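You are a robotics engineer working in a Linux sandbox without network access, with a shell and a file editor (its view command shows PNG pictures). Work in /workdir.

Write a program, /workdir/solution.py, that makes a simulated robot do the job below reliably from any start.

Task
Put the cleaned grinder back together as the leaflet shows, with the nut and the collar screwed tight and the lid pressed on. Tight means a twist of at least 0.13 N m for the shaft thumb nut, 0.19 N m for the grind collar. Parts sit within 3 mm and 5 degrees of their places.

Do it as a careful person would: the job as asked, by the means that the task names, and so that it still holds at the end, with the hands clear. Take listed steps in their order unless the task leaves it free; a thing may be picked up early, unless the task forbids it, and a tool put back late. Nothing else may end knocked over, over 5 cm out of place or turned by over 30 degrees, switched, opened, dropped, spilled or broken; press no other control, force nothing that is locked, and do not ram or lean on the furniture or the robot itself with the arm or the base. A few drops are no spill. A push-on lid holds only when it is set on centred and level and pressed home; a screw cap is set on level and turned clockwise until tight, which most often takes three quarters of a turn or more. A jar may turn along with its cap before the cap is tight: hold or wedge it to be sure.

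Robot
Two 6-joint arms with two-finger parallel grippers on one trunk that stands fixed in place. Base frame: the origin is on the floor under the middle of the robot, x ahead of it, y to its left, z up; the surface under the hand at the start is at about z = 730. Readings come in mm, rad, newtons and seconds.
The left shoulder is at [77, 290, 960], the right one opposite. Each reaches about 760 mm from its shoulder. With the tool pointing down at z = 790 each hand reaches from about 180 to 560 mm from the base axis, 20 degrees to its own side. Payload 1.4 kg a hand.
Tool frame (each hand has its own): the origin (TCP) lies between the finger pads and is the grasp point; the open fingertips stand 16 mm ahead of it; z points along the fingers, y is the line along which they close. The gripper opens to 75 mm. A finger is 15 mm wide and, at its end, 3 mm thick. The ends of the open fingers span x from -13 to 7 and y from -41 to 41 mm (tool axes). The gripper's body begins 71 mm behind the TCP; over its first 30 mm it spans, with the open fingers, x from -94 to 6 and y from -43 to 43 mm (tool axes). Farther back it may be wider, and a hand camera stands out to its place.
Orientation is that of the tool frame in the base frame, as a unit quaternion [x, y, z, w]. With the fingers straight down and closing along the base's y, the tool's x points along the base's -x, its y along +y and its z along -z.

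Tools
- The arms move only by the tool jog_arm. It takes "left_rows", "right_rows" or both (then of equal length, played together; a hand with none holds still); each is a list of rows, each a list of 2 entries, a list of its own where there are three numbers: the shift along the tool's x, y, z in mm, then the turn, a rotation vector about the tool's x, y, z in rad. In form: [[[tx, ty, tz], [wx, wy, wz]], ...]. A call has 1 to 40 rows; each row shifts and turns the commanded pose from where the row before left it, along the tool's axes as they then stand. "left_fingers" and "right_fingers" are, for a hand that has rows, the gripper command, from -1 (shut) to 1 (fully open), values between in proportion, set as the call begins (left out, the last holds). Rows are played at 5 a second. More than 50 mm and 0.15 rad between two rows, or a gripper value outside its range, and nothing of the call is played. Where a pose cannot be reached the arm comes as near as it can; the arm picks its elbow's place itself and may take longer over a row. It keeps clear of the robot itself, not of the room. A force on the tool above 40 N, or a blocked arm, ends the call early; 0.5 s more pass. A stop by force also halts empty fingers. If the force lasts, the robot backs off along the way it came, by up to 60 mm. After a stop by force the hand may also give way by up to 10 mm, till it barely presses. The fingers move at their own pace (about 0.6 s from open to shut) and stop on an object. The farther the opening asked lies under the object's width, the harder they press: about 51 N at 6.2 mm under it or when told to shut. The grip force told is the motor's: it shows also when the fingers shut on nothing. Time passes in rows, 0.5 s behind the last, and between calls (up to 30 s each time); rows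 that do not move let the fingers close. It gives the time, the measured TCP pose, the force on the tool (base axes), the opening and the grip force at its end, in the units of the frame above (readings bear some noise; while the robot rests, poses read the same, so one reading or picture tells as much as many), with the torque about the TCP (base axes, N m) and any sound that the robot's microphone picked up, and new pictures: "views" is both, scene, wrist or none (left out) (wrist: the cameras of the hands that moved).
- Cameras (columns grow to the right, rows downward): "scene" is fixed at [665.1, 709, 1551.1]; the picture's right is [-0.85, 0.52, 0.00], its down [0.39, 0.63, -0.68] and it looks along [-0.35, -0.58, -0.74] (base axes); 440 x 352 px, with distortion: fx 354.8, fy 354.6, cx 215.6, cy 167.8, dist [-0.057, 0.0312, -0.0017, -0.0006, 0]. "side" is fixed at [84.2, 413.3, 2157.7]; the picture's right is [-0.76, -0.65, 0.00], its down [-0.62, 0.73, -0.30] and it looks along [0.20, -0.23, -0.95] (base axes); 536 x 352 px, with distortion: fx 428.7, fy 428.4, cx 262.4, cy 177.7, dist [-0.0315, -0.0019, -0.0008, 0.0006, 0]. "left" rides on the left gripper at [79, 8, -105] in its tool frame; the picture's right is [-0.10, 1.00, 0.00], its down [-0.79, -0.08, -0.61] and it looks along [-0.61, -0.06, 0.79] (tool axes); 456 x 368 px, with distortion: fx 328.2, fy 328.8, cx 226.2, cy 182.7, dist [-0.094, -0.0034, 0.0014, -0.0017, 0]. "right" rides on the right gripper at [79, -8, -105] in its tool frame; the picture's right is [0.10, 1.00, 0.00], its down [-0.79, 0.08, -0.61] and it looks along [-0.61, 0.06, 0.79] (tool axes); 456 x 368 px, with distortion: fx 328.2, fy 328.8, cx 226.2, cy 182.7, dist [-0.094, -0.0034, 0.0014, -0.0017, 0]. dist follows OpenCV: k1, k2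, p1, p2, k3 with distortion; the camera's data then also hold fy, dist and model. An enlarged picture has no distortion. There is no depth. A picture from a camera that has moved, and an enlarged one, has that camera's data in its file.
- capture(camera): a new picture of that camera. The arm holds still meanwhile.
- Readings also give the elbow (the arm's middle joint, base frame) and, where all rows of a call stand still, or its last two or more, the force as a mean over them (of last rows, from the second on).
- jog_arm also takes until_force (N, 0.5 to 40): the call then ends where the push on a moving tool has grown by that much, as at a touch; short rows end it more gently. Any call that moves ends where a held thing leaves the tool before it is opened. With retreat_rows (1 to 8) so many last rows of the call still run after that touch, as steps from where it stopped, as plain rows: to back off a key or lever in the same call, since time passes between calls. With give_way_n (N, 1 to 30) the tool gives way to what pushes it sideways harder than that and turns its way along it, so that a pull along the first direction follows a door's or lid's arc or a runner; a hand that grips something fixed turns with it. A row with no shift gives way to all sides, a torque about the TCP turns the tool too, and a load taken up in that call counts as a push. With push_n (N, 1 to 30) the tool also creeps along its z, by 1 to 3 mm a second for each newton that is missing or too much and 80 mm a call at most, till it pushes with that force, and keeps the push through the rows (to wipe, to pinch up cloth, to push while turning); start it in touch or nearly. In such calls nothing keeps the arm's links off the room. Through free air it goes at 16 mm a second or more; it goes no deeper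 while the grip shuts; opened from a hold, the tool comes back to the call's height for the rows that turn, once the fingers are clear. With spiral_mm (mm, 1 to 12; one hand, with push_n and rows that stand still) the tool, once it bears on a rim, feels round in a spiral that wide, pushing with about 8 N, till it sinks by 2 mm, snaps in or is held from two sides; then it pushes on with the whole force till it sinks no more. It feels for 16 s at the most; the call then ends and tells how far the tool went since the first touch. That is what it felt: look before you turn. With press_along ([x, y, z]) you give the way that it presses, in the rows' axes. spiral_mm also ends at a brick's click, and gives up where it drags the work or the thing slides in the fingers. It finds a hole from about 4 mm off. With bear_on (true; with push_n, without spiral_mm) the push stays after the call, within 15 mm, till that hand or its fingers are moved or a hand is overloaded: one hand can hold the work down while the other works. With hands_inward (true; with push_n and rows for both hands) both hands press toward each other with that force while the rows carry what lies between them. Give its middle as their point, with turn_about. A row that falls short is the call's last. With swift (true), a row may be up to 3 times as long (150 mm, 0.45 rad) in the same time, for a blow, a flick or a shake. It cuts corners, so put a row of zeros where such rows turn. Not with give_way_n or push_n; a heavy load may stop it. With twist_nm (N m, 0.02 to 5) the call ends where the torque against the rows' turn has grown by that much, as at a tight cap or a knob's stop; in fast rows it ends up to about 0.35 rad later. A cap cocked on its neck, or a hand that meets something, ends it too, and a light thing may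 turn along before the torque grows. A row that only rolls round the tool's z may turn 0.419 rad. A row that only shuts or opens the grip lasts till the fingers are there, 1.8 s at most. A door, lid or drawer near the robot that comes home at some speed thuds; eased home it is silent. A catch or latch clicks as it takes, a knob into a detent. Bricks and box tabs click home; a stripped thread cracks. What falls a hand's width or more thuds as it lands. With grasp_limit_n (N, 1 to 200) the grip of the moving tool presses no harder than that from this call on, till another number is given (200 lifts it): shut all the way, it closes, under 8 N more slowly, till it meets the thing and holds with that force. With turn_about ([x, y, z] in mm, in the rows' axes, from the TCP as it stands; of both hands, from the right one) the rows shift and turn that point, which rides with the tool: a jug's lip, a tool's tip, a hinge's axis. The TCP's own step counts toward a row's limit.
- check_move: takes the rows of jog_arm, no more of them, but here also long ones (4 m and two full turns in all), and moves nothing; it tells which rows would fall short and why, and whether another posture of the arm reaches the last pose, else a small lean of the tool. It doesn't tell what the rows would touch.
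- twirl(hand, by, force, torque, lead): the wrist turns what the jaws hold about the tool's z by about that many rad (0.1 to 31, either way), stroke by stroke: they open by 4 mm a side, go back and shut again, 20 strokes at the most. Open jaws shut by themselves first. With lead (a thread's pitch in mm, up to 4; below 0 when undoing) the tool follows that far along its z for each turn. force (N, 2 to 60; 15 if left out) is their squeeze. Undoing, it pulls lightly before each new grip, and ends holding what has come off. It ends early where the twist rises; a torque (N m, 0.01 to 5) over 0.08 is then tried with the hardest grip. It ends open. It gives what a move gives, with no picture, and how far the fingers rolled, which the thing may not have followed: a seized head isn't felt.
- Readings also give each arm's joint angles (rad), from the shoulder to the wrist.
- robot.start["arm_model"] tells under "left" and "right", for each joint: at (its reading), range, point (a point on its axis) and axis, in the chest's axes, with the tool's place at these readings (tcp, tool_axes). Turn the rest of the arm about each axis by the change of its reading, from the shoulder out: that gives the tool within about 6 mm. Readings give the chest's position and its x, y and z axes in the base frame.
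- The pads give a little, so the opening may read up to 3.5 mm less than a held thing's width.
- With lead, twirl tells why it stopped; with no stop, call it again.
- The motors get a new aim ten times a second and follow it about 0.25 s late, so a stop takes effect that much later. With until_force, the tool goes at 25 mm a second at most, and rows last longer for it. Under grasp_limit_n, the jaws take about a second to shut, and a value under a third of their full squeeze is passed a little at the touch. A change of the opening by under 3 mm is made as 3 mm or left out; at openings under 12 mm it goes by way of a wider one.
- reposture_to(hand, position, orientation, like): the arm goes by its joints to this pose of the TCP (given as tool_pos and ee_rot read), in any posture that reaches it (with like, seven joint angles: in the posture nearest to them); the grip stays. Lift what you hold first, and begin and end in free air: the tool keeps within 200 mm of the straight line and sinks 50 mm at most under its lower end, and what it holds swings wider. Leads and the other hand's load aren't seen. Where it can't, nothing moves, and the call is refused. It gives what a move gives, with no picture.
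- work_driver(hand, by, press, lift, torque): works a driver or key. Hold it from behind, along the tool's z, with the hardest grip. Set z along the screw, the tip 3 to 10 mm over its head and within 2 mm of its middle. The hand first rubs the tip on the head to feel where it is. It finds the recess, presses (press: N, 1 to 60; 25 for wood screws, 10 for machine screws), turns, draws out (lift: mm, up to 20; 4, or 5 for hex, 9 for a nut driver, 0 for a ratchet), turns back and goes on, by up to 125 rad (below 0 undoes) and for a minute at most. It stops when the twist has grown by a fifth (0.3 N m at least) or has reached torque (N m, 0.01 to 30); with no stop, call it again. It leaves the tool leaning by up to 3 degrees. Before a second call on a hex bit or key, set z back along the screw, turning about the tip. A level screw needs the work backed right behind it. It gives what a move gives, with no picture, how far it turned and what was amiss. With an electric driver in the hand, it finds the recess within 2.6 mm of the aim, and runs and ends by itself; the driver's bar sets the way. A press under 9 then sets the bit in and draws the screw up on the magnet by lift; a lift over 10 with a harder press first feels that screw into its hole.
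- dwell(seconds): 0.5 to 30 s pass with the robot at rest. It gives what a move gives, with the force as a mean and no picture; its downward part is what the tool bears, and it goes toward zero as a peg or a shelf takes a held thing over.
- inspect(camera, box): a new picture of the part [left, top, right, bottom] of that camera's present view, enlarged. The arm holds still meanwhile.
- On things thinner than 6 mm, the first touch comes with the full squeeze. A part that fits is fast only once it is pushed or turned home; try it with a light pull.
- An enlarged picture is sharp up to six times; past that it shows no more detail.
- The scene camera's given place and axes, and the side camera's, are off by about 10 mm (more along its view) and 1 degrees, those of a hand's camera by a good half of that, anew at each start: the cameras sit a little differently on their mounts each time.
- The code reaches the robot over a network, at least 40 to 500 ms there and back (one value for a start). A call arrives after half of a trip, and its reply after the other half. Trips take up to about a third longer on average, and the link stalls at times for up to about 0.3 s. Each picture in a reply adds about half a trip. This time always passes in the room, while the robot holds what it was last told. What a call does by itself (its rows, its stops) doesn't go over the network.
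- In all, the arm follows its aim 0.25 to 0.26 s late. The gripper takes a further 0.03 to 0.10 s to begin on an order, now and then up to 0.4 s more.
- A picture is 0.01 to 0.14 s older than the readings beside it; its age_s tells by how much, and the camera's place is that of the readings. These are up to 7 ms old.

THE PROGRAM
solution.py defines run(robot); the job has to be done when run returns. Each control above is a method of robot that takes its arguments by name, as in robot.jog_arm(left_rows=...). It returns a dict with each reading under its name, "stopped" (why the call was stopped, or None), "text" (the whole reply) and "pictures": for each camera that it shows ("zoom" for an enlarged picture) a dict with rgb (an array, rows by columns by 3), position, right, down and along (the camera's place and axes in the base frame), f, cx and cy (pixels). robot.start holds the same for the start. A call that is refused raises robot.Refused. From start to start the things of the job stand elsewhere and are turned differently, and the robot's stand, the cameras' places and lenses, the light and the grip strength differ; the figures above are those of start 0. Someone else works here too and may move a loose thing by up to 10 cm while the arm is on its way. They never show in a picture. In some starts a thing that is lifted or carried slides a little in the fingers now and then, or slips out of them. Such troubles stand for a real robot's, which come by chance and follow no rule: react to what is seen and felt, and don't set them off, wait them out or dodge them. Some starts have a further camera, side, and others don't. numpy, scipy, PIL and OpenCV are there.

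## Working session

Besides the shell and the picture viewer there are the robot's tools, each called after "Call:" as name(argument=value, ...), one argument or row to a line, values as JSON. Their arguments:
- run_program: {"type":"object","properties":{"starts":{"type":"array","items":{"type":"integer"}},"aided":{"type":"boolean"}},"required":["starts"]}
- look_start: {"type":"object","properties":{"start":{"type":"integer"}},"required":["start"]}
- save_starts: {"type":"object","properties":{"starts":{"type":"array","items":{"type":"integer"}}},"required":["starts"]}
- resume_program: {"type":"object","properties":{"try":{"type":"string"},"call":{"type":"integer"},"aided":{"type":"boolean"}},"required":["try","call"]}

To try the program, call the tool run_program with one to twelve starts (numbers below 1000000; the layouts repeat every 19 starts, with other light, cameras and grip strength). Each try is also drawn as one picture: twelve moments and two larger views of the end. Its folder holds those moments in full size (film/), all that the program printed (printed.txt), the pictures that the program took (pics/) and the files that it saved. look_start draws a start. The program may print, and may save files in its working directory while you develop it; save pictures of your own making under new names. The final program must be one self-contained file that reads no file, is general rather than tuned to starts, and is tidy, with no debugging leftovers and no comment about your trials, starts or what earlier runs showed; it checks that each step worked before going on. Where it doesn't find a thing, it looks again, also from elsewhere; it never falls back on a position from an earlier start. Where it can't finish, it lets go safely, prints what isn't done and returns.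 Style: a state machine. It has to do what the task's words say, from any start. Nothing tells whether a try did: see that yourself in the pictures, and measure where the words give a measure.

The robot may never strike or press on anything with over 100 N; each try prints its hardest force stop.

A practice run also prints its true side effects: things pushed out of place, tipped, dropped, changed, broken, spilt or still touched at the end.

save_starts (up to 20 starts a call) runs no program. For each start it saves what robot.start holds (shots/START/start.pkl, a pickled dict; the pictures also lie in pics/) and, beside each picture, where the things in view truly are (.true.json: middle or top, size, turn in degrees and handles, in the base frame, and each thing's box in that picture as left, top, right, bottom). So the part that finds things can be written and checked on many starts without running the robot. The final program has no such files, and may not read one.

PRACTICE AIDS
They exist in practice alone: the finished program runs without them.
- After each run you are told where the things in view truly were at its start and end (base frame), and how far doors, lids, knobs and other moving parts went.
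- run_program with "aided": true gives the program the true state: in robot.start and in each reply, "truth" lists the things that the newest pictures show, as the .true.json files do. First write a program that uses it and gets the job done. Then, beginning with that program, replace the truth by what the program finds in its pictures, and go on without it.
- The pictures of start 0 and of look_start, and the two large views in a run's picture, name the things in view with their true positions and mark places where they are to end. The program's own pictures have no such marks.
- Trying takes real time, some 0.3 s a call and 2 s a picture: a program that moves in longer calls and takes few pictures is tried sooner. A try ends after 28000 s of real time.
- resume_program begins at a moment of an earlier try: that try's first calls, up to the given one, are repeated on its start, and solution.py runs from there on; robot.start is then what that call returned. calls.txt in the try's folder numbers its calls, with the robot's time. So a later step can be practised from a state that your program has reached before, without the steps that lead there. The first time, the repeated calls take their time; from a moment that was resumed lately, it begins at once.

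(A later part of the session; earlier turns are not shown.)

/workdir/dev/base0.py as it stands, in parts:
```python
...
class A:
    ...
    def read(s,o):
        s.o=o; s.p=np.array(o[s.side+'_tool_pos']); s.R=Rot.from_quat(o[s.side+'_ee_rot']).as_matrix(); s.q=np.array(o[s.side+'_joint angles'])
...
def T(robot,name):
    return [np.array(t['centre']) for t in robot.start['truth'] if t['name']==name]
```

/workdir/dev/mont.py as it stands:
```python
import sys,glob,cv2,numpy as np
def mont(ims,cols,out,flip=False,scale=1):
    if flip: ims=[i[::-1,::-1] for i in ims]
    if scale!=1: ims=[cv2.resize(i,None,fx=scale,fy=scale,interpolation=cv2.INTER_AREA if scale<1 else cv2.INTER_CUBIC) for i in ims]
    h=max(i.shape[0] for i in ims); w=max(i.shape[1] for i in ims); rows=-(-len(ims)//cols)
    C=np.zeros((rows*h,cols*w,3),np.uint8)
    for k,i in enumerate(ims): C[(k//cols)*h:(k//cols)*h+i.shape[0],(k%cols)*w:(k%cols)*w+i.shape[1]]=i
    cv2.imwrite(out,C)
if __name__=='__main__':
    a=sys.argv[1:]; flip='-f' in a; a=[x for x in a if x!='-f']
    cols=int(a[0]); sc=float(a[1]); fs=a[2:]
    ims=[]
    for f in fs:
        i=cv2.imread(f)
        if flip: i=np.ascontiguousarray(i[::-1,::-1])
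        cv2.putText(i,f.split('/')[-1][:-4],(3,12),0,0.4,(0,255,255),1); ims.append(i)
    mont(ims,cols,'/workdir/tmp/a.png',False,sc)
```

```bash
mkdir -p /workdir/src && cd /workdir && cat > src/a_geom.py <<'EOF'
"""Put the cleaned coffee grinder back together as its leaflet shows.

Lengths are in mm and angles in rad.  Poses are 4 x 4 matrices in the base frame.
"""
import math

import cv2
import numpy as np
from scipy import ndimage, optimize
from scipy.spatial.transform import Rotation

UP = np.array([0.0, 0.0, 1.0])
DEG = math.pi / 180


# ---------------------------------------------------------------- geometry

def rotation(vector):
    return cv2.Rodrigues(np.array(vector, float))[0]


def rotvec(matrix):
    return Rotation.from_matrix(matrix[:3, :3]).as_rotvec()


def pose(turn=None, place=(0, 0, 0)):
    result = np.eye(4)
    if turn is not None:
        result[:3, :3] = turn
    result[:3, 3] = place
    return result


def shift(x=0.0, y=0.0, z=0.0):
    return pose(None, (x, y, z))


def spin(x=0.0, y=0.0, z=0.0):
    return pose(rotation((x, y, z)))


def twist(six):
    """The pose of a shift (first three numbers) and a rotation vector (last three)."""
    return pose(rotation(six[3:6]), six[:3])


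def inverse(frame):
    return pose(frame[:3, :3].T, -frame[:3, :3].T @ frame[:3, 3])


def apply(frame, points):
    return np.asarray(points, float) @ frame[:3, :3].T + frame[:3, 3]


def norm(vector):
    return float(np.linalg.norm(vector))


def unit(vector):
    vector = np.asarray(vector, float)
    return vector / np.maximum(np.linalg.norm(vector, axis=-1, keepdims=True), 1e-12)


def wrap(angle, period=2 * math.pi):
    return (angle + period / 2) % period - period / 2


def angle_between(a, b):
    return math.atan2(norm(np.cross(a, b)), float(np.dot(a, b)))


def swing(a, b):
    """The least rotation that takes direction a to direction b."""
    axis = np.cross(a, b)
    if norm(axis) < 1e-9:
        axis = np.cross(a, np.roll(a, 1) + (0.1, 0.2, 0.3))
    return rotation(unit(axis) * angle_between(a, b))


def heading(vector):
    return math.atan2(vector[1], vector[0])


def between(a, b, share):
    return pose(a[:3, :3] @ rotation(share * rotvec(a[:3, :3].T @ b[:3, :3])),
                a[:3, 3] + share * (b[:3, 3] - a[:3, 3]))


def gap_between(a, b):
    """Distance and angle from one pose to another."""
    return norm(a[:3, 3] - b[:3, 3]), norm(rotvec(a[:3, :3].T @ b[:3, :3]))


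def hand_down(place, yaw=0.0, pitch=0.0):
    """Tool pose with the fingers down, the camera looking toward yaw, the tips leaning that way by pitch."""
    return shift(*place) @ spin(z=yaw) @ spin(y=math.pi - pitch)


# ---------------------------------------------------------------- arm kinematics

class Chain:
    """Forward and inverse kinematics of one arm, from the model that the robot tells."""

    JOINTS = [0, 1, 3, 4, 5, 6]
    REST = np.array([0, 0, math.pi / 2, 0, math.pi / 2, 0])

    def __init__(self, model, chest):
        points = np.array(model["point"], float)[self.JOINTS] + chest
        axes = unit(np.array(model["axis"], float)[self.JOINTS])
        tool = pose(np.array(model["tool_axes"]).T, np.array(model["tcp"]) + chest)
        self.points, self.axes, self.tool = points, axes, tool
        points, axes, tool = self.links(2 * self.REST - np.array(model["at"])[self.JOINTS])
        self.points, self.axes = points, np.round(axes)
        self.points[:, 1] = points[0, 1]
        self.tool = pose(np.round(tool[:3, :3]), (tool[0, 3], points[0, 1], tool[2, 3]))
        self.limits = np.array(model["range"])[self.JOINTS]
        self.base = self.points[0]
        wrist = np.array([points[4, 0], self.base[1], points[5, 2]])
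        self.wrist = apply(inverse(self.tool), wrist)
        self.upper = norm(self.points[2] - self.points[1])
        fore = self.points[3] - self.points[2]
        self.fore, self.crook = norm(fore), math.atan2(fore[2], fore[0])
        self.stub = wrist[0] - self.points[3, 0]

    def links(self, q):
        """Points and axes of the joints, and the tool's pose."""
        frame = np.eye(4)
        points, axes = np.zeros((6, 3)), np.zeros((6, 3))
        for i in range(6):
            points[i], axes[i] = apply(frame, self.points[i]), frame[:3, :3] @ self.axes[i]
            turn = rotation(self.axes[i] * (q[i] - self.REST[i]))
            frame = frame @ pose(turn, self.points[i] - turn @ self.points[i])
        return points, axes, frame @ self.tool

    def forward(self, q):
        return self.links(q)[2]

    def solve(self, tool):
        """Joint angles, elbow up, for a tool pose; None out of reach.  Limits are not checked."""
        wrist = apply(tool, self.wrist)
        azimuth = heading(wrist - self.base)
        out = np.array([math.cos(azimuth), math.sin(azimuth), 0])
        side = np.array([-out[1], out[0], 0])
        along = tool[:3, 2]
        dip = math.atan2(-along[2], along @ out)
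        reach = (wrist - self.base) @ out - (self.points[1, 0] - self.base[0]) - self.stub * math.cos(dip)
        rise = wrist[2] - self.points[1, 2] + self.stub * math.sin(dip)
        cosine = (reach ** 2 + rise ** 2 - self.upper ** 2 - self.fore ** 2) / (2 * self.upper * self.fore)
        if abs(cosine) > 1:
            return None
        bend = math.acos(cosine)
        shoulder = math.atan2(reach, rise) - math.atan2(self.fore * math.sin(bend),
                                                        self.upper + self.fore * math.cos(bend))
        elbow = bend + self.crook
        knuckle = out * math.sin(dip) + UP * math.cos(dip)
        roll = math.atan2(-tool[:3, 0] @ np.cross(along, knuckle), -tool[:3, 0] @ knuckle)
        return np.array([azimuth * self.axes[0, 2], shoulder, elbow, dip - shoulder - elbow + math.pi / 2,
                         math.pi / 2 + math.asin(np.clip(along @ side, -1, 1)) * self.axes[4, 2],
                         roll * self.axes[5, 0]])

    def slack(self, q):
        """How far the joints stay from their limits and the elbow from being straight."""
        if q is None:
            return -1.0
        return float(min((q - self.limits[:, 0]).min(), (self.limits[:, 1] - q).min(),
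                         (q[2] - self.crook - 0.2) / 2))
EOF
cat > dev/t.py <<'EOF'
import pickle,sys
exec(open('src/a_geom.py').read())
np.set_printoptions(precision=3,suppress=True,linewidth=200)
d=pickle.load(open('shots/0/start.pkl','rb'))
for side in ('left','right'):
    c=Chain(d['arm_model'][side],np.array([0,0,960.]))
    q=np.array(d[side+'_joint angles'])[c.JOINTS]; T=c.forward(q); print(T[:3,3],d[side+'_tool_pos'],c.solve(T),q,c.wrist)
    e=0
    for i in range(200):
        q2=q+np.random.uniform(-.5,.5,6); e=max(e,abs(c.solve(c.forward(q2))-q2).max())
    print(e)
print(c.forward(np.array([0.321, 0.522, 1.433, 0.689, 1.723, 0.283])))
c=Chain(d['arm_model']['left'],np.array([0,0,960.]))
for pitch in (0,10,20,30,40):
  for z in (745,800,880,920,950,1000,1040):
    row=[]
    for yaw in (0,45,90):
        ok=[r for r in range(60,760,5) if c.slack(c.solve(hand_down((60+r,300,z),yaw*DEG,pitch*DEG)))>0.04]
        row.append((min(ok),max(ok)) if ok else None)
    print(pitch,z,row)
EOF
python3 dev/t.py
```

```text
[ 302.704  136.255 1011.58 ] [302.8, 135.9, 1011.7] [0.518 0.25  1.421 1.491 1.569 0.518] [0.518 0.25  1.421 1.491 1.569 0.518] [ -44.011    0.    -166.269]
0.000272162173413637
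[ 255.586  -97.72  1011.927] [255.7, -97.6, 1011.9] [0.703 0.164 1.52  1.456 1.574 0.7  ] [0.703 0.164 1.52  1.456 1.574 0.7  ] [ -44.093    0.    -166.328]
0.00012294346578056725
[[  -0.869   -0.001    0.496  518.381]
 [   0.002    1.       0.005 -161.339]
 [  -0.496    0.005   -0.869  921.261]
 [   0.       0.       0.       1.   ]]
0 745 [(70, 485), (80, 495), (105, 525)]
0 800 [(60, 480), (60, 490), (60, 520)]
0 880 [(60, 460), (60, 470), (60, 500)]
0 920 [(60, 435), (60, 445), (60, 475)]
0 950 [(60, 405), (60, 420), (75, 450)]
0 1000 [(115, 335), (125, 345), (150, 375)]
0 1040 [None, None, None]
10 745 [(110, 525), (110, 525), (115, 530)]
10 800 [(65, 520), (65, 520), (65, 520)]
10 880 [(60, 500), (60, 500), (60, 500)]
10 920 [(60, 485), (60, 485), (60, 475)]
10 950 [(60, 470), (60, 465), (85, 445)]
10 1000 [(85, 425), (105, 415), (160, 370)]
10 1040 [(150, 365), (180, 335), None]
20 745 [(155, 570), (140, 555), (110, 525)]
20 800 [(115, 565), (95, 550), (60, 520)]
20 880 [(60, 545), (60, 530), (60, 495)]
20 920 [(60, 530), (60, 515), (75, 470)]
20 950 [(60, 515), (60, 500), (105, 440)]
20 1000 [(70, 485), (100, 470), (190, 355)]
20 1040 [(105, 455), (145, 420), None]
30 745 [(200, 610), (165, 585), (110, 520)]
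30 800 [(170, 605), (120, 580), (110, 515)]
30 880 [(60, 590), (60, 560), (110, 490)]
30 920 [(60, 575), (75, 545), (110, 460)]
30 950 [(60, 560), (85, 535), (130, 430)]
30 1000 [(60, 535), (110, 505), (250, 315)]
30 1040 [(80, 505), (140, 475), None]
40 745 [(240, 650), (180, 615), (200, 515)]
40 800 [(225, 645), (140, 610), (200, 510)]
40 880 [(105, 630), (80, 595), (200, 480)]
40 920 [(80, 620), (95, 580), (200, 445)]
40 950 [(75, 610), (105, 565), (200, 405)]
40 1000 [(75, 585), (130, 540), None]
40 1040 [(75, 560), (150, 515), None]
```

```bash
cd /workdir && cat > dev/x0.py <<'EOF'
import pickle,time
np.set_printoptions(precision=2,suppress=True,linewidth=200)
class A:
    def __init__(s,robot,side):
        s.r=robot; s.side=side; s.c=Chain(robot.start['arm_model'][side],np.array([0,0,960.])); s.read(robot.start); s.cmd=s.T.copy(); s.log=[]
    def read(s,o):
        s.o=o; s.T=pose(Rotation.from_quat(o[s.side+'_ee_rot']).as_matrix(),o[s.side+'_tool_pos']); s.q=np.array(o[s.side+'_joint angles'])[s.c.JOINTS]
    def play(s,poses,still=2,fingers=None,quiet=False,**k):
        rows=[];c=s.cmd
        for P in poses:
            d=inverse(c)@P; rows.append([d[:3,3].tolist(),rotvec(d).tolist()]); c=P
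        rows+=[[[0,0,0],[0,0,0]]]*still
        kw={s.side+'_rows':rows}
        if fingers is not None: kw[s.side+'_fingers']=fingers
        o=s.r.jog_arm(**kw,**k); s.read(o); s.cmd=c
        if not quiet or o['stopped']: print(s.side,'go',c[:3,3],'err',s.T[:3,3]-c[:3,3],'rot',rotvec(s.T@inverse(c))/DEG,'F',o[s.side+'_contact_force'],'stop',o['stopped'],'t',o['time'])
        return o
    def go(s,T,step=40,**k):
        d,a=gap_between(s.cmd,T); n=int(max(1,np.ceil(d/step),np.ceil(a/0.13)))
        ps=[between(s.cmd,T,(i+1)/n) for i in range(n)]
        if min(s.c.slack(s.c.solve(p)) for p in ps[len(ps)//2:])<0.02: print('UNREACHABLE',T[:3,3]); return None
        return s.play(ps,**k)
    def shot(s,box=None,tag='',cam=None):
        cam=cam or s.side
        o=s.r.capture(camera=cam) if box is None else s.r.inspect(camera=cam,box=[int(b) for b in box])
        P=list(o['pictures'].values())[0]
        s.log.append(dict(pic=P,q=s.q.copy(),T=s.T.copy(),cmd=s.cmd.copy(),qc=s.c.solve(s.cmd),side=s.side,cam=cam,truth=o.get('truth'),tag=tag,box=box,gap=s.o[s.side+'_finger_gap']))
        return P
def proj(P,X):
    d=np.array(X,float)-P['position']; return np.array([P['cx']+P['f']*(d@P['right'])/(d@P['along']),P['cy']+P['f']*(d@P['down'])/(d@P['along'])])
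CAM={'left':(np.array([79,8,-105.]),np.array([-0.61,-0.06,0.79]),np.array([-0.79,-0.08,-0.61])),'right':(np.array([79,-8,-105.]),np.array([-0.61,0.06,0.79]),np.array([-0.79,0.08,-0.61]))}
def look(a,X,size,dist=220,yaw=0,pitch=0,up=0.25,tag='',wide=True):
    c,al,dn=CAM[a.side]; T=hand_down((0,0,0),yaw*DEG,pitch*DEG); d=unit(al-up*dn)
    T[:3,3]=np.array(X,float)-T[:3,:3]@(c+d*dist)
    if a.go(T,quiet=True) is None: return
    P=a.shot([0,0,456,368],tag=tag+':wide')
    if size:
        u=proj(P,X); h=size/2*328/dist+16
        a.shot([max(0,u[0]-h*1.24),max(0,u[1]-h),min(456,u[0]+h*1.24),min(368,u[1]+h)],tag=tag)
def TR(robot,name):
    return [np.array(t['centre']) for t in robot.start['truth'] if t['name']==name]
EOF
cat src/a_geom.py dev/x0.py > solution.py; cat >> solution.py <<'EOF'
def run(robot):
    L=A(robot,'left')
    L.go(hand_down((380,250,900),0,0))
    L.go(hand_down((440,200,860),0,0))
    q0=L.c.solve(L.cmd)
    for j,st in enumerate([0.002,0.002,0.002,0.004,0.004,0.005]):
        seq=[4,8,6,4,3,2,1,0,-1,-2,-4,-8,-6,-4,-3,-2,-1,0,1,2,4]
        for k in seq:
            q=q0.copy(); q[j]+=k*st
            L.play([L.c.forward(q)],still=1,quiet=True)
            L.shot([150,20,300,140],tag=(j,k))
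    pickle.dump(L.log,open('log.pkl','wb'))
EOF
```

```text
(no output)
```

Call:
run_program(
  starts=[11],
)

```text
start 11: the program ran to its end; ended at 151 s after 254 calls; force stops 0; side effects: none; picture: runs/006_start11/film.png
truly, at the start (base frame, mm): blue grinder body middle [377.0, -5.0, 827.0], turned -90.0 degrees; catch cup middle [352.0, 194.0, 769.0], turned -95.0 degrees; grinder chute middle [494.0, -8.0, 757.0], turned 177.0 degrees; brass sweeper middle [221.0, 369.0, 741.0], turned 139.0 degrees; cone burr middle [314.0, 322.0, 748.0], turned -79.0 degrees; white spacer middle [380.0, 370.0, 750.0], turned -90.0 degrees; carrier spring middle [339.0, 262.0, 747.0], turned -48.0 degrees; carrier spring middle [455.0, 119.0, 747.0], turned 48.0 degrees; carrier spring middle [389.0, 141.0, 747.0], turned -172.0 degrees; red burr carrier middle [482.0, 179.0, 752.0], turned -169.0 degrees; ring burr middle [492.0, 410.0, 751.0], turned -111.0 degrees; orange bean guard middle [227.0, -267.0, 751.0], turned 127.0 degrees; blue hopper middle [357.0, -307.0, 758.0], turned -165.0 degrees; rubber bellows middle [435.0, -216.0, 759.0], turned 87.0 degrees; shaft thumb nut middle [222.0, 292.0, 736.0], turned -46.0 degrees; grind collar middle [328.0, -134.0, 762.0], turned -72.0 degrees
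truly, at the end (base frame, mm): blue grinder body middle [377.0, -5.0, 827.0], turned -90.0 degrees; catch cup middle [352.0, 194.0, 769.0], turned -95.0 degrees; grinder chute middle [494.0, -8.0, 757.0], turned 177.0 degrees; brass sweeper middle [221.0, 369.0, 741.0], turned 139.0 degrees; cone burr middle [314.0, 322.0, 748.0], turned -79.0 degrees; white spacer middle [380.0, 370.0, 750.0], turned -90.0 degrees; carrier spring middle [339.0, 262.0, 747.0], turned -48.0 degrees; carrier spring middle [455.0, 119.0, 747.0], turned 48.0 degrees; carrier spring middle [389.0, 141.0, 747.0], turned -172.0 degrees; red burr carrier middle [482.0, 179.0, 752.0], turned -169.0 degrees; ring burr middle [492.0, 410.0, 751.0], turned -111.0 degrees; orange bean guard middle [227.0, -267.0, 751.0], turned 127.0 degrees; blue hopper middle [357.0, -307.0, 758.0], turned -165.0 degrees; rubber bellows middle [435.0, -216.0, 759.0], turned 87.0 degrees; shaft thumb nut middle [222.0, 292.0, 736.0], turned -46.0 degrees; grind collar middle [328.0, -134.0, 762.0], turned -72.0 degrees
left go [380. 250. 900.] err [-1.4 -1.3  2. ] rot [ 0.23  0.   -0.11] F [-0.4, -0.2, 0.2] stop None t 2.0
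left go [440. 200. 860.] err [0.2 1.2 0.6] rot [-0.   -0.46 -0.23] F [-1.8, 1.1, -0.5] stop None t 3.6
```

```bash
cd /workdir; cat > dev/t.py <<'EOF'
import pickle,sys,glob
exec(open('src/a_geom.py').read())
np.set_printoptions(precision=1,suppress=True,linewidth=200)
log=pickle.load(open(sorted(glob.glob('runs/*'))[-1]+'/log.pkl','rb'))
def proj(P,X):
    d=np.array(X,float)-P['position']; return np.array([P['cx']+P['f']*(d@P['right'])/(d@P['along']),P['cy']+P['f']*(d@P['down'])/(d@P['along'])])
X=np.array([482,179,760.])
def cen(P):
    r=P['rgb'].astype(float); m=(r[...,0]>2.2*r[...,1])&(r[...,0]>50); y,x=np.nonzero(m); return np.array([x.mean(),y.mean()])
for j in range(6):
    E=[e for e in log if e['tag'][0]==j]
    print('joint',j)
    print(' cmd ',np.array([e['qc'][j]-E[7]['qc'][j] for e in E])*1000)
    print(' meas',np.array([e['q'][j]-E[7]['qc'][j] for e in E])*1000)
    pr=np.array([proj(e['pic'],X) for e in E]); ob=np.array([cen(e['pic']) for e in E])
    k=np.argmax(np.ptp(pr,axis=0))
    print(' pred',pr[:,k]-pr[0,k]); print(' obs ',ob[:,k]-ob[0,k],ob[0]-pr[0])
cv2.imwrite('tmp/a.png',log[0]['pic']['rgb'][...,::-1])
EOF
python3 dev/t.py
```

```text
joint 0
 cmd  [  8.  16.  12.   8.   6.   4.   2.   0.  -2.  -4.  -8. -16. -12.  -8.  -6.  -4.  -2.   0.   2.   4.   8.]
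 meas [  7.3  14.3  12.3   9.3   9.3   9.3   5.3   4.3   2.3  -1.7  -4.7 -13.7  -8.7  -8.7  -8.7  -4.7  -2.7  -2.7  -1.7   0.3   5.3]
 pred [  0.   12.5   9.7   3.7   2.9   1.2  -2.9  -5.7  -9.9 -15.7 -22.8 -36.4 -33.1 -31.1 -28.8 -24.2 -19.9 -19.9 -16.3 -13.7  -4.9]
 obs  [  0.   12.   11.8  12.1  11.2   9.5   6.5   3.9   0.5  -5.5 -11.6 -26.5 -26.4 -26.7 -26.6 -22.2 -18.5 -18.3 -15.3 -12.3  -3.2] [ 40.7 -90. ]
joint 1
 cmd  [  8.  16.  12.   8.   6.   4.   2.   0.  -2.  -4.  -8. -16. -12.  -8.  -6.  -4.  -2.   0.   2.   4.   8.]
 meas [ 1.7 13.7 12.7 12.7 12.7 12.7 12.7 12.7 12.7  6.7  3.7 -5.3 -5.3 -5.3 -5.3 -5.3 -5.3 -3.3 -5.3 -3.3  3.7]
 pred [  0.   20.4  18.1  11.4  11.5  12.6  10.6  11.   11.6  -0.9  -1.2 -18.9 -11.1 -12.1 -10.3  -9.3 -10.2  -5.2  -6.5  -5.5   6.6]
 obs  [ 0.  10.3  9.4  7.2  7.5  7.2  6.8  7.2  6.5 -0.2 -0.2 -8.9 -4.9 -4.7 -3.7 -4.  -4.3 -2.9 -3.1 -2.1  3. ] [ 50.7 -92.9]
joint 2
 cmd  [  8.  16.  12.   8.   6.   4.   2.   0.  -2.  -4.  -8. -16. -12.  -8.  -6.  -4.  -2.   0.   2.   4.   8.]
 meas [  2.   9.  11.   6.   2.   2.  -3.  -3.  -3.  -3. -10. -19. -17.  -6.  -6.  -6.  -3.  -1.  -1.   2.   6.]
 pred [  0.   15.7  17.5   7.4   2.9   2.6  -8.7  -8.7  -7.8  -7.9 -20.8 -40.6 -34.5 -19.  -20.4 -19.6 -14.4  -7.1  -8.3  -4.4   9. ]
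 obs  [  0.   11.6  11.5   6.4   2.4   2.2  -3.5  -4.   -3.6  -4.1 -10.9 -16.6 -15.6  -9.8 -10.3 -10.4  -7.   -4.5  -4.2  -1.5   5.7] [ 49.6 -96.3]
joint 3
 cmd  [ 16.  32.  24.  16.  12.   8.   4.   0.  -4.  -8. -16. -32. -24. -16. -12.  -8.  -4.   0.   4.   8.  16.]
 meas [  6.8  27.8  25.8  21.8  18.8  14.8  13.8   7.8   4.8  -0.2  -9.2 -28.2 -25.2 -14.2 -14.2  -9.2  -9.2  -2.2  -2.2   4.8  11.8]
 pred [  0.   16.   11.7   7.4   3.   -1.8  -7.1 -11.9 -17.7 -21.8 -36.5 -59.3 -40.7 -34.  -34.4 -25.9 -27.8 -20.  -20.6 -11.9  -2.6]
 obs  [  0.   12.9  10.2   7.4   4.4   0.6  -3.4  -6.3  -8.9 -12.1 -20.3 -25.  -24.  -20.2 -20.6 -16.3 -17.  -13.2 -13.   -7.5  -0.8] [ 53.1 -99. ]
joint 4
 cmd  [ 16.  32.  24.  16.  12.   8.   4.   0.  -4.  -8. -16. -32. -24. -16. -12.  -8.  -4.   0.   4.   8.  16.]
 meas [ 12.2  26.2  29.2  24.2  17.2  14.2   9.2   3.2   3.2   0.2  -6.8 -27.8 -25.8 -20.8 -15.8 -10.8  -4.8  -4.8  -1.8   3.2  10.2]
 pred [  0.  -15.7 -18.5 -10.9  -6.7  -2.3   1.3   6.4   8.6  13.4  22.5  40.9  39.1  33.8  27.8  24.4  17.7  16.7  11.8   8.5  -0.3]
 obs  [  0.  -13.5 -18.9 -15.   -7.9  -3.4   1.3   6.7   6.6  11.6  19.3  40.9  41.   36.2  30.9  25.4  20.   19.8  14.4   9.5   1.8] [ 48.2 -90.6]
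joint 5
 cmd  [ 20.  40.  30.  20.  15.  10.   5.   0.  -5. -10. -20. -40. -30. -20. -15. -10.  -5.   0.   5.  10.  20.]
 meas [ 14.3  33.3  33.3  23.3  19.3  16.3  11.3   2.3  -1.7  -4.7 -16.7 -34.7 -34.7 -27.7 -23.7 -15.7 -11.7  -6.7  -1.7   4.3  14.3]
 pred [0.  6.3 6.5 3.8 3.1 3.8 5.1 4.7 4.5 5.5 6.2 6.6 5.6 7.5 7.2 6.4 7.1 5.2 6.  5.3 3.8]
 obs  [0.  4.7 3.9 2.1 2.2 2.1 2.1 2.5 2.3 2.4 3.1 3.3 3.6 3.3 3.4 2.9 3.2 3.  3.4 2.9 2.9] [ 44.1 -87.8]
```

```bash
cd /workdir && cat src/a_geom.py dev/x0.py > solution.py; cat >> solution.py <<'EOF'
def run(robot):
    L=A(robot,'left'); R=A(robot,'right')
    L.go(hand_down((250,330,980),0,0))
    top=np.array([348,-20,895.])
    for yaw,pitch,d in [(0,0,190),(35,0,190),(70,0,190),(110,0,190),(135,0,180),(-35,0,190),(-65,0,185),(40,20,200),(40,35,220),(40,-12,175),(90,20,200),(0,25,210)]:
        look(R,top,80,d,yaw,pitch,tag='top')
    for yaw,pitch,d in [(0,10,230),(30,10,230),(70,15,250),(-30,10,230)]:
        look(R,[300,-20,850],40,d,yaw,pitch,tag='pocket')
    for yaw,pitch,d in [(0,0,330),(40,0,330),(80,10,340),(-30,0,330)]:
        look(R,[280,-20,770],110,d,yaw,pitch,tag='base')
    R.go(hand_down((280,-250,950),0,0))
    for n,sz in [('grind collar',90),('orange bean guard',50),('blue hopper',60),('rubber bellows',60)]:
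        for yaw,pitch in [(0,-12),(-40,20)]:
            look(R,TR(robot,n)[0],sz,235,yaw,pitch,tag=n)
    R.go(hand_down((330,-350,950),0,0)); R.shot([0,0,456,368],tag='x')
    lid=[t['centre'] for e in R.log for t in e['truth'] if 'lid' in t['name']]
    if lid:
        for yaw,pitch in [(0,-12),(-40,20)]: look(R,lid[0],60,235,yaw,pitch,tag='walnut bellows lid')
    R.go(hand_down((250,-350,980),0,0))
    for n,sz in [('catch cup',75),('red burr carrier',75),('ring burr',50),('white spacer',22),('cone burr',35),('shaft thumb nut',22),('brass sweeper',42),('carrier spring',16),('grinder chute',60)]:
        for yaw,pitch in [(0,-12),(20,20)]:
            look(L,TR(robot,n)[0],sz,250 if n=='catch cup' else 215,yaw,pitch,tag=n)
    for yaw,pitch in [(-60,0),(-110,0),(80,0),(120,0)]:
        look(L,TR(robot,'grinder chute')[0],60,215,yaw,pitch,tag='grinder chute')
    L.go(hand_down((300,300,900),0,0))
    L.shot(cam='scene')
    pickle.dump(L.log+R.log,open('log.pkl','wb'))
EOF
```

```text
(no output)
```

Call:
run_program(
  starts=[7],
  aided=true,
)

```text
start 7: the program crashed; ended at 124 s after 122 calls; force stops 0; side effects: none; picture: runs/007_start7/film.png
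truly, at the start (base frame, mm): blue grinder body middle [313.0, -20.0, 827.0], turned -91.0 degrees; catch cup middle [318.0, 86.0, 769.0], turned -47.0 degrees; grinder chute middle [207.0, 203.0, 757.0], turned 138.0 degrees; brass sweeper middle [211.0, 424.0, 736.0], turned 117.0 degrees; cone burr middle [363.0, 276.0, 748.0], turned -31.0 degrees; white spacer middle [325.0, 355.0, 750.0], turned -91.0 degrees; carrier spring middle [417.0, 77.0, 747.0], turned -23.0 degrees; carrier spring middle [279.0, 237.0, 747.0], turned 149.0 degrees; carrier spring middle [391.0, 110.0, 747.0], turned 26.0 degrees; red burr carrier middle [349.0, 179.0, 752.0], turned -88.0 degrees; ring burr middle [348.0, 426.0, 741.0], turned -57.0 degrees; orange bean guard middle [182.0, -314.0, 755.0], turned -90.0 degrees; blue hopper middle [266.0, -391.0, 758.0], turned 19.0 degrees; rubber bellows middle [420.0, -240.0, 759.0], turned -74.0 degrees; shaft thumb nut middle [422.0, 291.0, 746.0], turned -173.0 degrees; grind collar middle [280.0, -165.0, 762.0], turned 176.0 degrees
truly, at the end (base frame, mm): blue grinder body middle [313.0, -20.0, 827.0], turned -91.0 degrees; catch cup middle [318.0, 86.0, 769.0], turned -47.0 degrees; grinder chute middle [207.0, 203.0, 757.0], turned 138.0 degrees; brass sweeper middle [211.0, 424.0, 736.0], turned 117.0 degrees; cone burr middle [363.0, 276.0, 748.0], turned -31.0 degrees; white spacer middle [325.0, 355.0, 750.0], turned -91.0 degrees; carrier spring middle [417.0, 77.0, 747.0], turned -23.0 degrees; carrier spring middle [279.0, 237.0, 747.0], turned 149.0 degrees; carrier spring middle [391.0, 110.0, 747.0], turned 26.0 degrees; red burr carrier middle [349.0, 179.0, 752.0], turned -88.0 degrees; ring burr middle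 [348.0, 426.0, 741.0], turned -57.0 degrees; orange bean guard middle [182.0, -314.0, 755.0], turned -90.0 degrees; blue hopper middle [266.0, -391.0, 758.0], turned 19.0 degrees; rubber bellows middle [420.0, -240.0, 759.0], turned -74.0 degrees; shaft thumb nut middle [422.0, 291.0, 746.0], turned -173.0 degrees; grind collar middle [280.0, -165.0, 762.0], turned 176.0 degrees
left go [250. 330. 980.] err [-1.6  0.5 -2.4] rot [0.11 0.34 0.11] F [0.7, -0.7, 0.2] stop None t 2.0
UNREACHABLE [350.   -17.84 963.93]
UNREACHABLE [348.4  -17.08 963.93]
UNREACHABLE [346.43 -17.51 963.93]
UNREACHABLE [362.68  -6.12 947.14]
right go [ 280. -250.  950.] err [-1.5  0.8  0.5] rot [-0.46  0.23 -0.34] F [0.9, 0.4, -0.4] stop None t 59.1
right go [ 330. -350.  950.] err [ 31.3  61.3 -42.7] rot [ 2.53  7.35 10.1 ] F [-1.1, 0.9, 0.4] stop None t 82.0
right go [ 250. -350.  980.] err [ 40.5  45.5 -32.8] rot [ 2.87  7.58 10.1 ] F [1.2, 0.8, -0.2] stop None t 83.9
Traceback (most recent call last):
  File "solution.py", line 229, in run
    look(L,TR(robot,n)[0],sz,250 if n=='catch cup' else 215,yaw,pitch,tag=n)
    ~~~~^^^^^^^^^^^^^^^^^^^^^^^^^^^^^^^^^^^^^^^^^^^^^^^^^^^^^^^^^^^^^^^^^^^^
  File "solution.py", line 205, in look
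    a.shot([max(0,u[0]-h*1.24),max(0,u[1]-h),min(456,u[0]+h*1.24),min(368,u[1]+h)],tag=tag)
    ~~~~~~^^^^^^^^^^^^^^^^^^^^^^^^^^^^^^^^^^^^^^^^^^^^^^^^^^^^^^^^^^^^^^^^^^^^^^^^^^^^^^^^^
  File "solution.py", line 191, in shot
    o=s.r.capture(camera=cam) if box is None else s.r.inspect(camera=cam,box=[int(b) for b in box])
                                                  ~~~~~~~~~~~^^^^^^^^^^^^^^^^^^^^^^^^^^^^^^^^^^^^^^
Refused: -109 is not a number from 0 to 456
```

```bash
cd /workdir; cat > dev/showlog.py <<'EOF'
import pickle,sys,glob,cv2,numpy as np
sys.path.insert(0,'/workdir/dev')
from mont import mont
log=pickle.load(open(glob.glob('runs/%s*'%sys.argv[1])[0]+'/log.pkl','rb'))
ims=[]
for i,e in enumerate(log):
    t=str(e['tag'])
    if eval(sys.argv[2]):
        im=np.ascontiguousarray(e['pic']['rgb'][::-1,::-1,::-1]); cv2.putText(im,'%d %s'%(i,t),(3,14),0,0.5,(0,255,255),1); ims.append(im)
mont(ims,int(sys.argv[3]) if len(sys.argv)>3 else 4,'tmp/a.png',False,float(sys.argv[4]) if len(sys.argv)>4 else 1)
EOF
python3 dev/showlog.py 007 "t in ('top','pocket','base')"; cp tmp/a.png tmp/b.png; python3 dev/showlog.py 007 "t not in ('top','pocket','base','x','') and 'wide' not in t" 6 0.72
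```

```text
Traceback (most recent call last):
  File "/workdir/dev/showlog.py", line 4, in <module>
    log=pickle.load(open(glob.glob('runs/%s*'%sys.argv[1])[0]+'/log.pkl','rb'))
                    ~~~~^^^^^^^^^^^^^^^^^^^^^^^^^^^^^^^^^^^^^^^^^^^^^^^^^^^^^^
FileNotFoundError: [Errno 2] No such file or directory: 'runs/007_start7/log.pkl'
Traceback (most recent call last):
  File "/workdir/dev/showlog.py", line 4, in <module>
    log=pickle.load(open(glob.glob('runs/%s*'%sys.argv[1])[0]+'/log.pkl','rb'))
                    ~~~~^^^^^^^^^^^^^^^^^^^^^^^^^^^^^^^^^^^^^^^^^^^^^^^^^^^^^^
FileNotFoundError: [Errno 2] No such file or directory: 'runs/007_start7/log.pkl'
```

View /workdir/tmp/b.png

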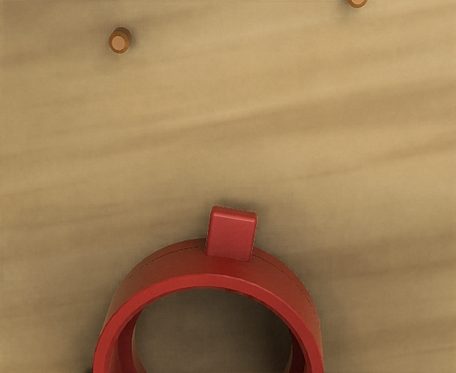

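View /workdir/tmp/a.png

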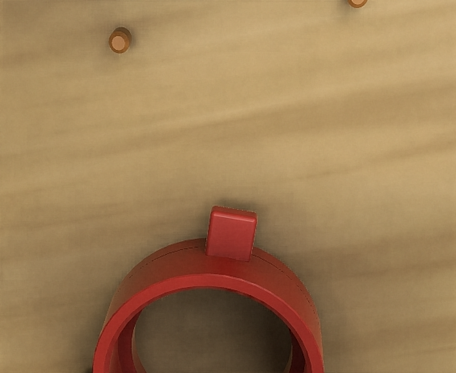

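```bash
cd /workdir && df -h . | tail -1; du -sh runs; python3 - <<'EOF'
s=open('dev/x0.py').read()
s=s.replace("""        if not quiet or o['stopped']:""","""        d,a=gap_between(c,s.T)
        if o['stopped'] or d>12 or a>0.05:
            print('RESYNC',c[:3,3],d,a,[l for l in o['text'].split('\\n') if not l.startswith(('left_','right_','chest','time'))],o['stopped']); s.cmd=s.T.copy()
        if not quiet or o['stopped']:""")
s=s.replace("""        a.shot([max""","""        if 0<u[0]<456 and 0<u[1]<368: a.shot([max""")
open('dev/x0.py','w').write(s)
t=open('solution.py').read()
t=t[t.index('def run(robot)'):]
t=t.replace("    L=A(robot,'left'); R=A(robot,'right')\n","    L=A(robot,'left'); R=A(robot,'right')\n    try: main(robot,L,R)\n    finally: pickle.dump(L.log+R.log,open('log.pkl','wb'))\ndef main(robot,L,R):\n")
t=t.replace("[(0,0,190),(35,0,190),(70,0,190),(110,0,190),(135,0,180),(-35,0,190),(-65,0,185),(40,20,200),(40,35,220),(40,-12,175),(90,20,200),(0,25,210)]","[(0,8,185),(35,8,185),(70,8,185),(110,0,180),(135,0,180),(-35,0,180),(-65,0,180),(40,20,200),(40,35,220),(90,20,200),(0,25,210)]")
t=t.replace("(0,-12),(-40,20)","(70,-5),(-50,15)").replace("(0,-12),(20,20)","(-70,-5),(40,15)")
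open('solution.py','w').write(open('src/a_geom.py').read()+s+t)
EOF
```

```text
/dev/vda        252G  1.6G   80G   2% /
146M	runs
```

Call:
run_program(
  starts=[7],
  aided=true,
)

```text
start 7: the program ran to its end; ended at 166 s after 144 calls; force stops 0; side effects: none; picture: runs/008_start7/film.png
truly, at the start (base frame, mm): blue grinder body middle [313.0, -20.0, 827.0], turned -91.0 degrees; catch cup middle [318.0, 86.0, 769.0], turned -47.0 degrees; grinder chute middle [207.0, 203.0, 757.0], turned 138.0 degrees; brass sweeper middle [211.0, 424.0, 736.0], turned 117.0 degrees; cone burr middle [363.0, 276.0, 748.0], turned -31.0 degrees; white spacer middle [325.0, 355.0, 750.0], turned -91.0 degrees; carrier spring middle [417.0, 77.0, 747.0], turned -23.0 degrees; carrier spring middle [279.0, 237.0, 747.0], turned 149.0 degrees; carrier spring middle [391.0, 110.0, 747.0], turned 26.0 degrees; red burr carrier middle [349.0, 179.0, 752.0], turned -88.0 degrees; ring burr middle [348.0, 426.0, 741.0], turned -57.0 degrees; orange bean guard middle [182.0, -314.0, 755.0], turned -90.0 degrees; blue hopper middle [266.0, -391.0, 758.0], turned 19.0 degrees; rubber bellows middle [420.0, -240.0, 759.0], turned -74.0 degrees; shaft thumb nut middle [422.0, 291.0, 746.0], turned -173.0 degrees; grind collar middle [280.0, -165.0, 762.0], turned 176.0 degrees
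truly, at the end (base frame, mm): blue grinder body middle [313.0, -20.0, 827.0], turned -91.0 degrees; catch cup middle [318.0, 86.0, 769.0], turned -47.0 degrees; grinder chute middle [207.0, 203.0, 757.0], turned 138.0 degrees; brass sweeper middle [211.0, 424.0, 736.0], turned 117.0 degrees; cone burr middle [363.0, 276.0, 748.0], turned -31.0 degrees; white spacer middle [325.0, 355.0, 750.0], turned -91.0 degrees; carrier spring middle [417.0, 77.0, 747.0], turned -23.0 degrees; carrier spring middle [279.0, 237.0, 747.0], turned 149.0 degrees; carrier spring middle [391.0, 110.0, 747.0], turned 26.0 degrees; red burr carrier middle [349.0, 179.0, 752.0], turned -88.0 degrees; ring burr middle [348.0, 426.0, 741.0], turned -57.0 degrees; orange bean guard middle [182.0, -314.0, 755.0], turned -90.0 degrees; blue hopper middle [266.0, -391.0, 758.0], turned 19.0 degrees; rubber bellows middle [420.0, -240.0, 759.0], turned -74.0 degrees; shaft thumb nut middle [422.0, 291.0, 746.0], turned -173.0 degrees; grind collar middle [280.0, -165.0, 762.0], turned 176.0 degrees
ight go [ 250. -350.  980.] err [0.5 0.3 1.5] rot [-0.11 -0.23 -0.23] F [0.5, 0.3, 0.2] stop None t 92.2
RESYNC [187.29 404.56 822.84] 7.885073900322217 0.3003089808090408 ["left hand out of reach, approached as far as the arm can: row 13 (row 13: the arm would meet the robot's body; short by 1.0 mm and 0.07 rad)", "left joints allow a turn about the tool's z of: [0.698, 0.0]"] None
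RESYNC [417.64  76.28 839.09] 395.0613702279993 1.64492854314151 ["left hand out of reach, approached as far as the arm can: row 1 (row 1: the arm would meet the robot's body; short by 29.0 mm and 0.122 rad)", "left joints allow a turn about the tool's z of: [0.698, 0.0]"] None
RESYNC [393.29  57.56 833.84] 398.0064916729344 0.29454883288364114 ["left hand out of reach, approached as far as the arm can: row 1 (row 1: the arm would meet the robot's body; short by 39.0 mm and 0.035 rad)", "left joints allow a turn about the tool's z of: [0.698, 0.0]"] None
RESYNC [207.64 202.28 849.09] 202.61870980924266 1.6465776595553916 ["left hand out of reach, approached as far as the arm can: row 1 (row 1: the arm would meet the robot's body; short by 16.0 mm and 0.122 rad)", "left joints allow a turn about the tool's z of: [0.698, 0.0]"] None
RESYNC [183.29 183.56 843.84] 220.54576779300922 0.2945488328836411 ["left hand out of reach, approached as far as the arm can: row 1 (row 1: the arm would meet the robot's body; short by 38.0 mm and 0.052 rad)", "left joints allow a turn about the tool's z of: [0.698, 0.0]"] None
RESYNC [203.74 209.36 848.81] 195.28222604940643 1.4655718951937335 ["left hand out of reach, approached as far as the arm can: row 1 (row 1: the arm would meet the robot's body; short by 17.0 mm and 0.122 rad)", "left joints allow a turn about the tool's z of: [0.698, 0.0]"] None
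RESYNC [209.77 209.59 848.81] 113.70107186565244 1.3536996138053476 ["left hand out of reach, approached as far as the arm can: row 8 (row 8: the arm would meet the robot's body; short by 5.0 mm and 0.052 rad)", "left joints allow a turn about the tool's z of: [0.0, -0.175]"] None
RESYNC [205.41 196.03 848.81] 116.80490846637493 1.8310207109410663 ["left hand out of reach, approached as far as the arm can: row 2 (row 2: the arm would meet the robot's body; short by 7.0 mm and 0.105 rad)", "left joints allow a turn about the tool's z of: [0.175, 0.0]"] None
UNREACHABLE [210.26 196.64 848.81]
left go [300. 300. 900.] err [-0.6  0.  -0.3] rot [ 0.34  0.   -0.46] F [-0.8, -0.2, -0.9] stop None t 165.8
```

```bash
cd /workdir; python3 dev/showlog.py 008 "t in ('top','pocket','base')" 5 0.85; cp tmp/a.png tmp/b.png; python3 dev/showlog.py 008 "t not in ('top','pocket','base','x','') and 'wide' not in t" 6 0.72
```

```text
(no output)
```

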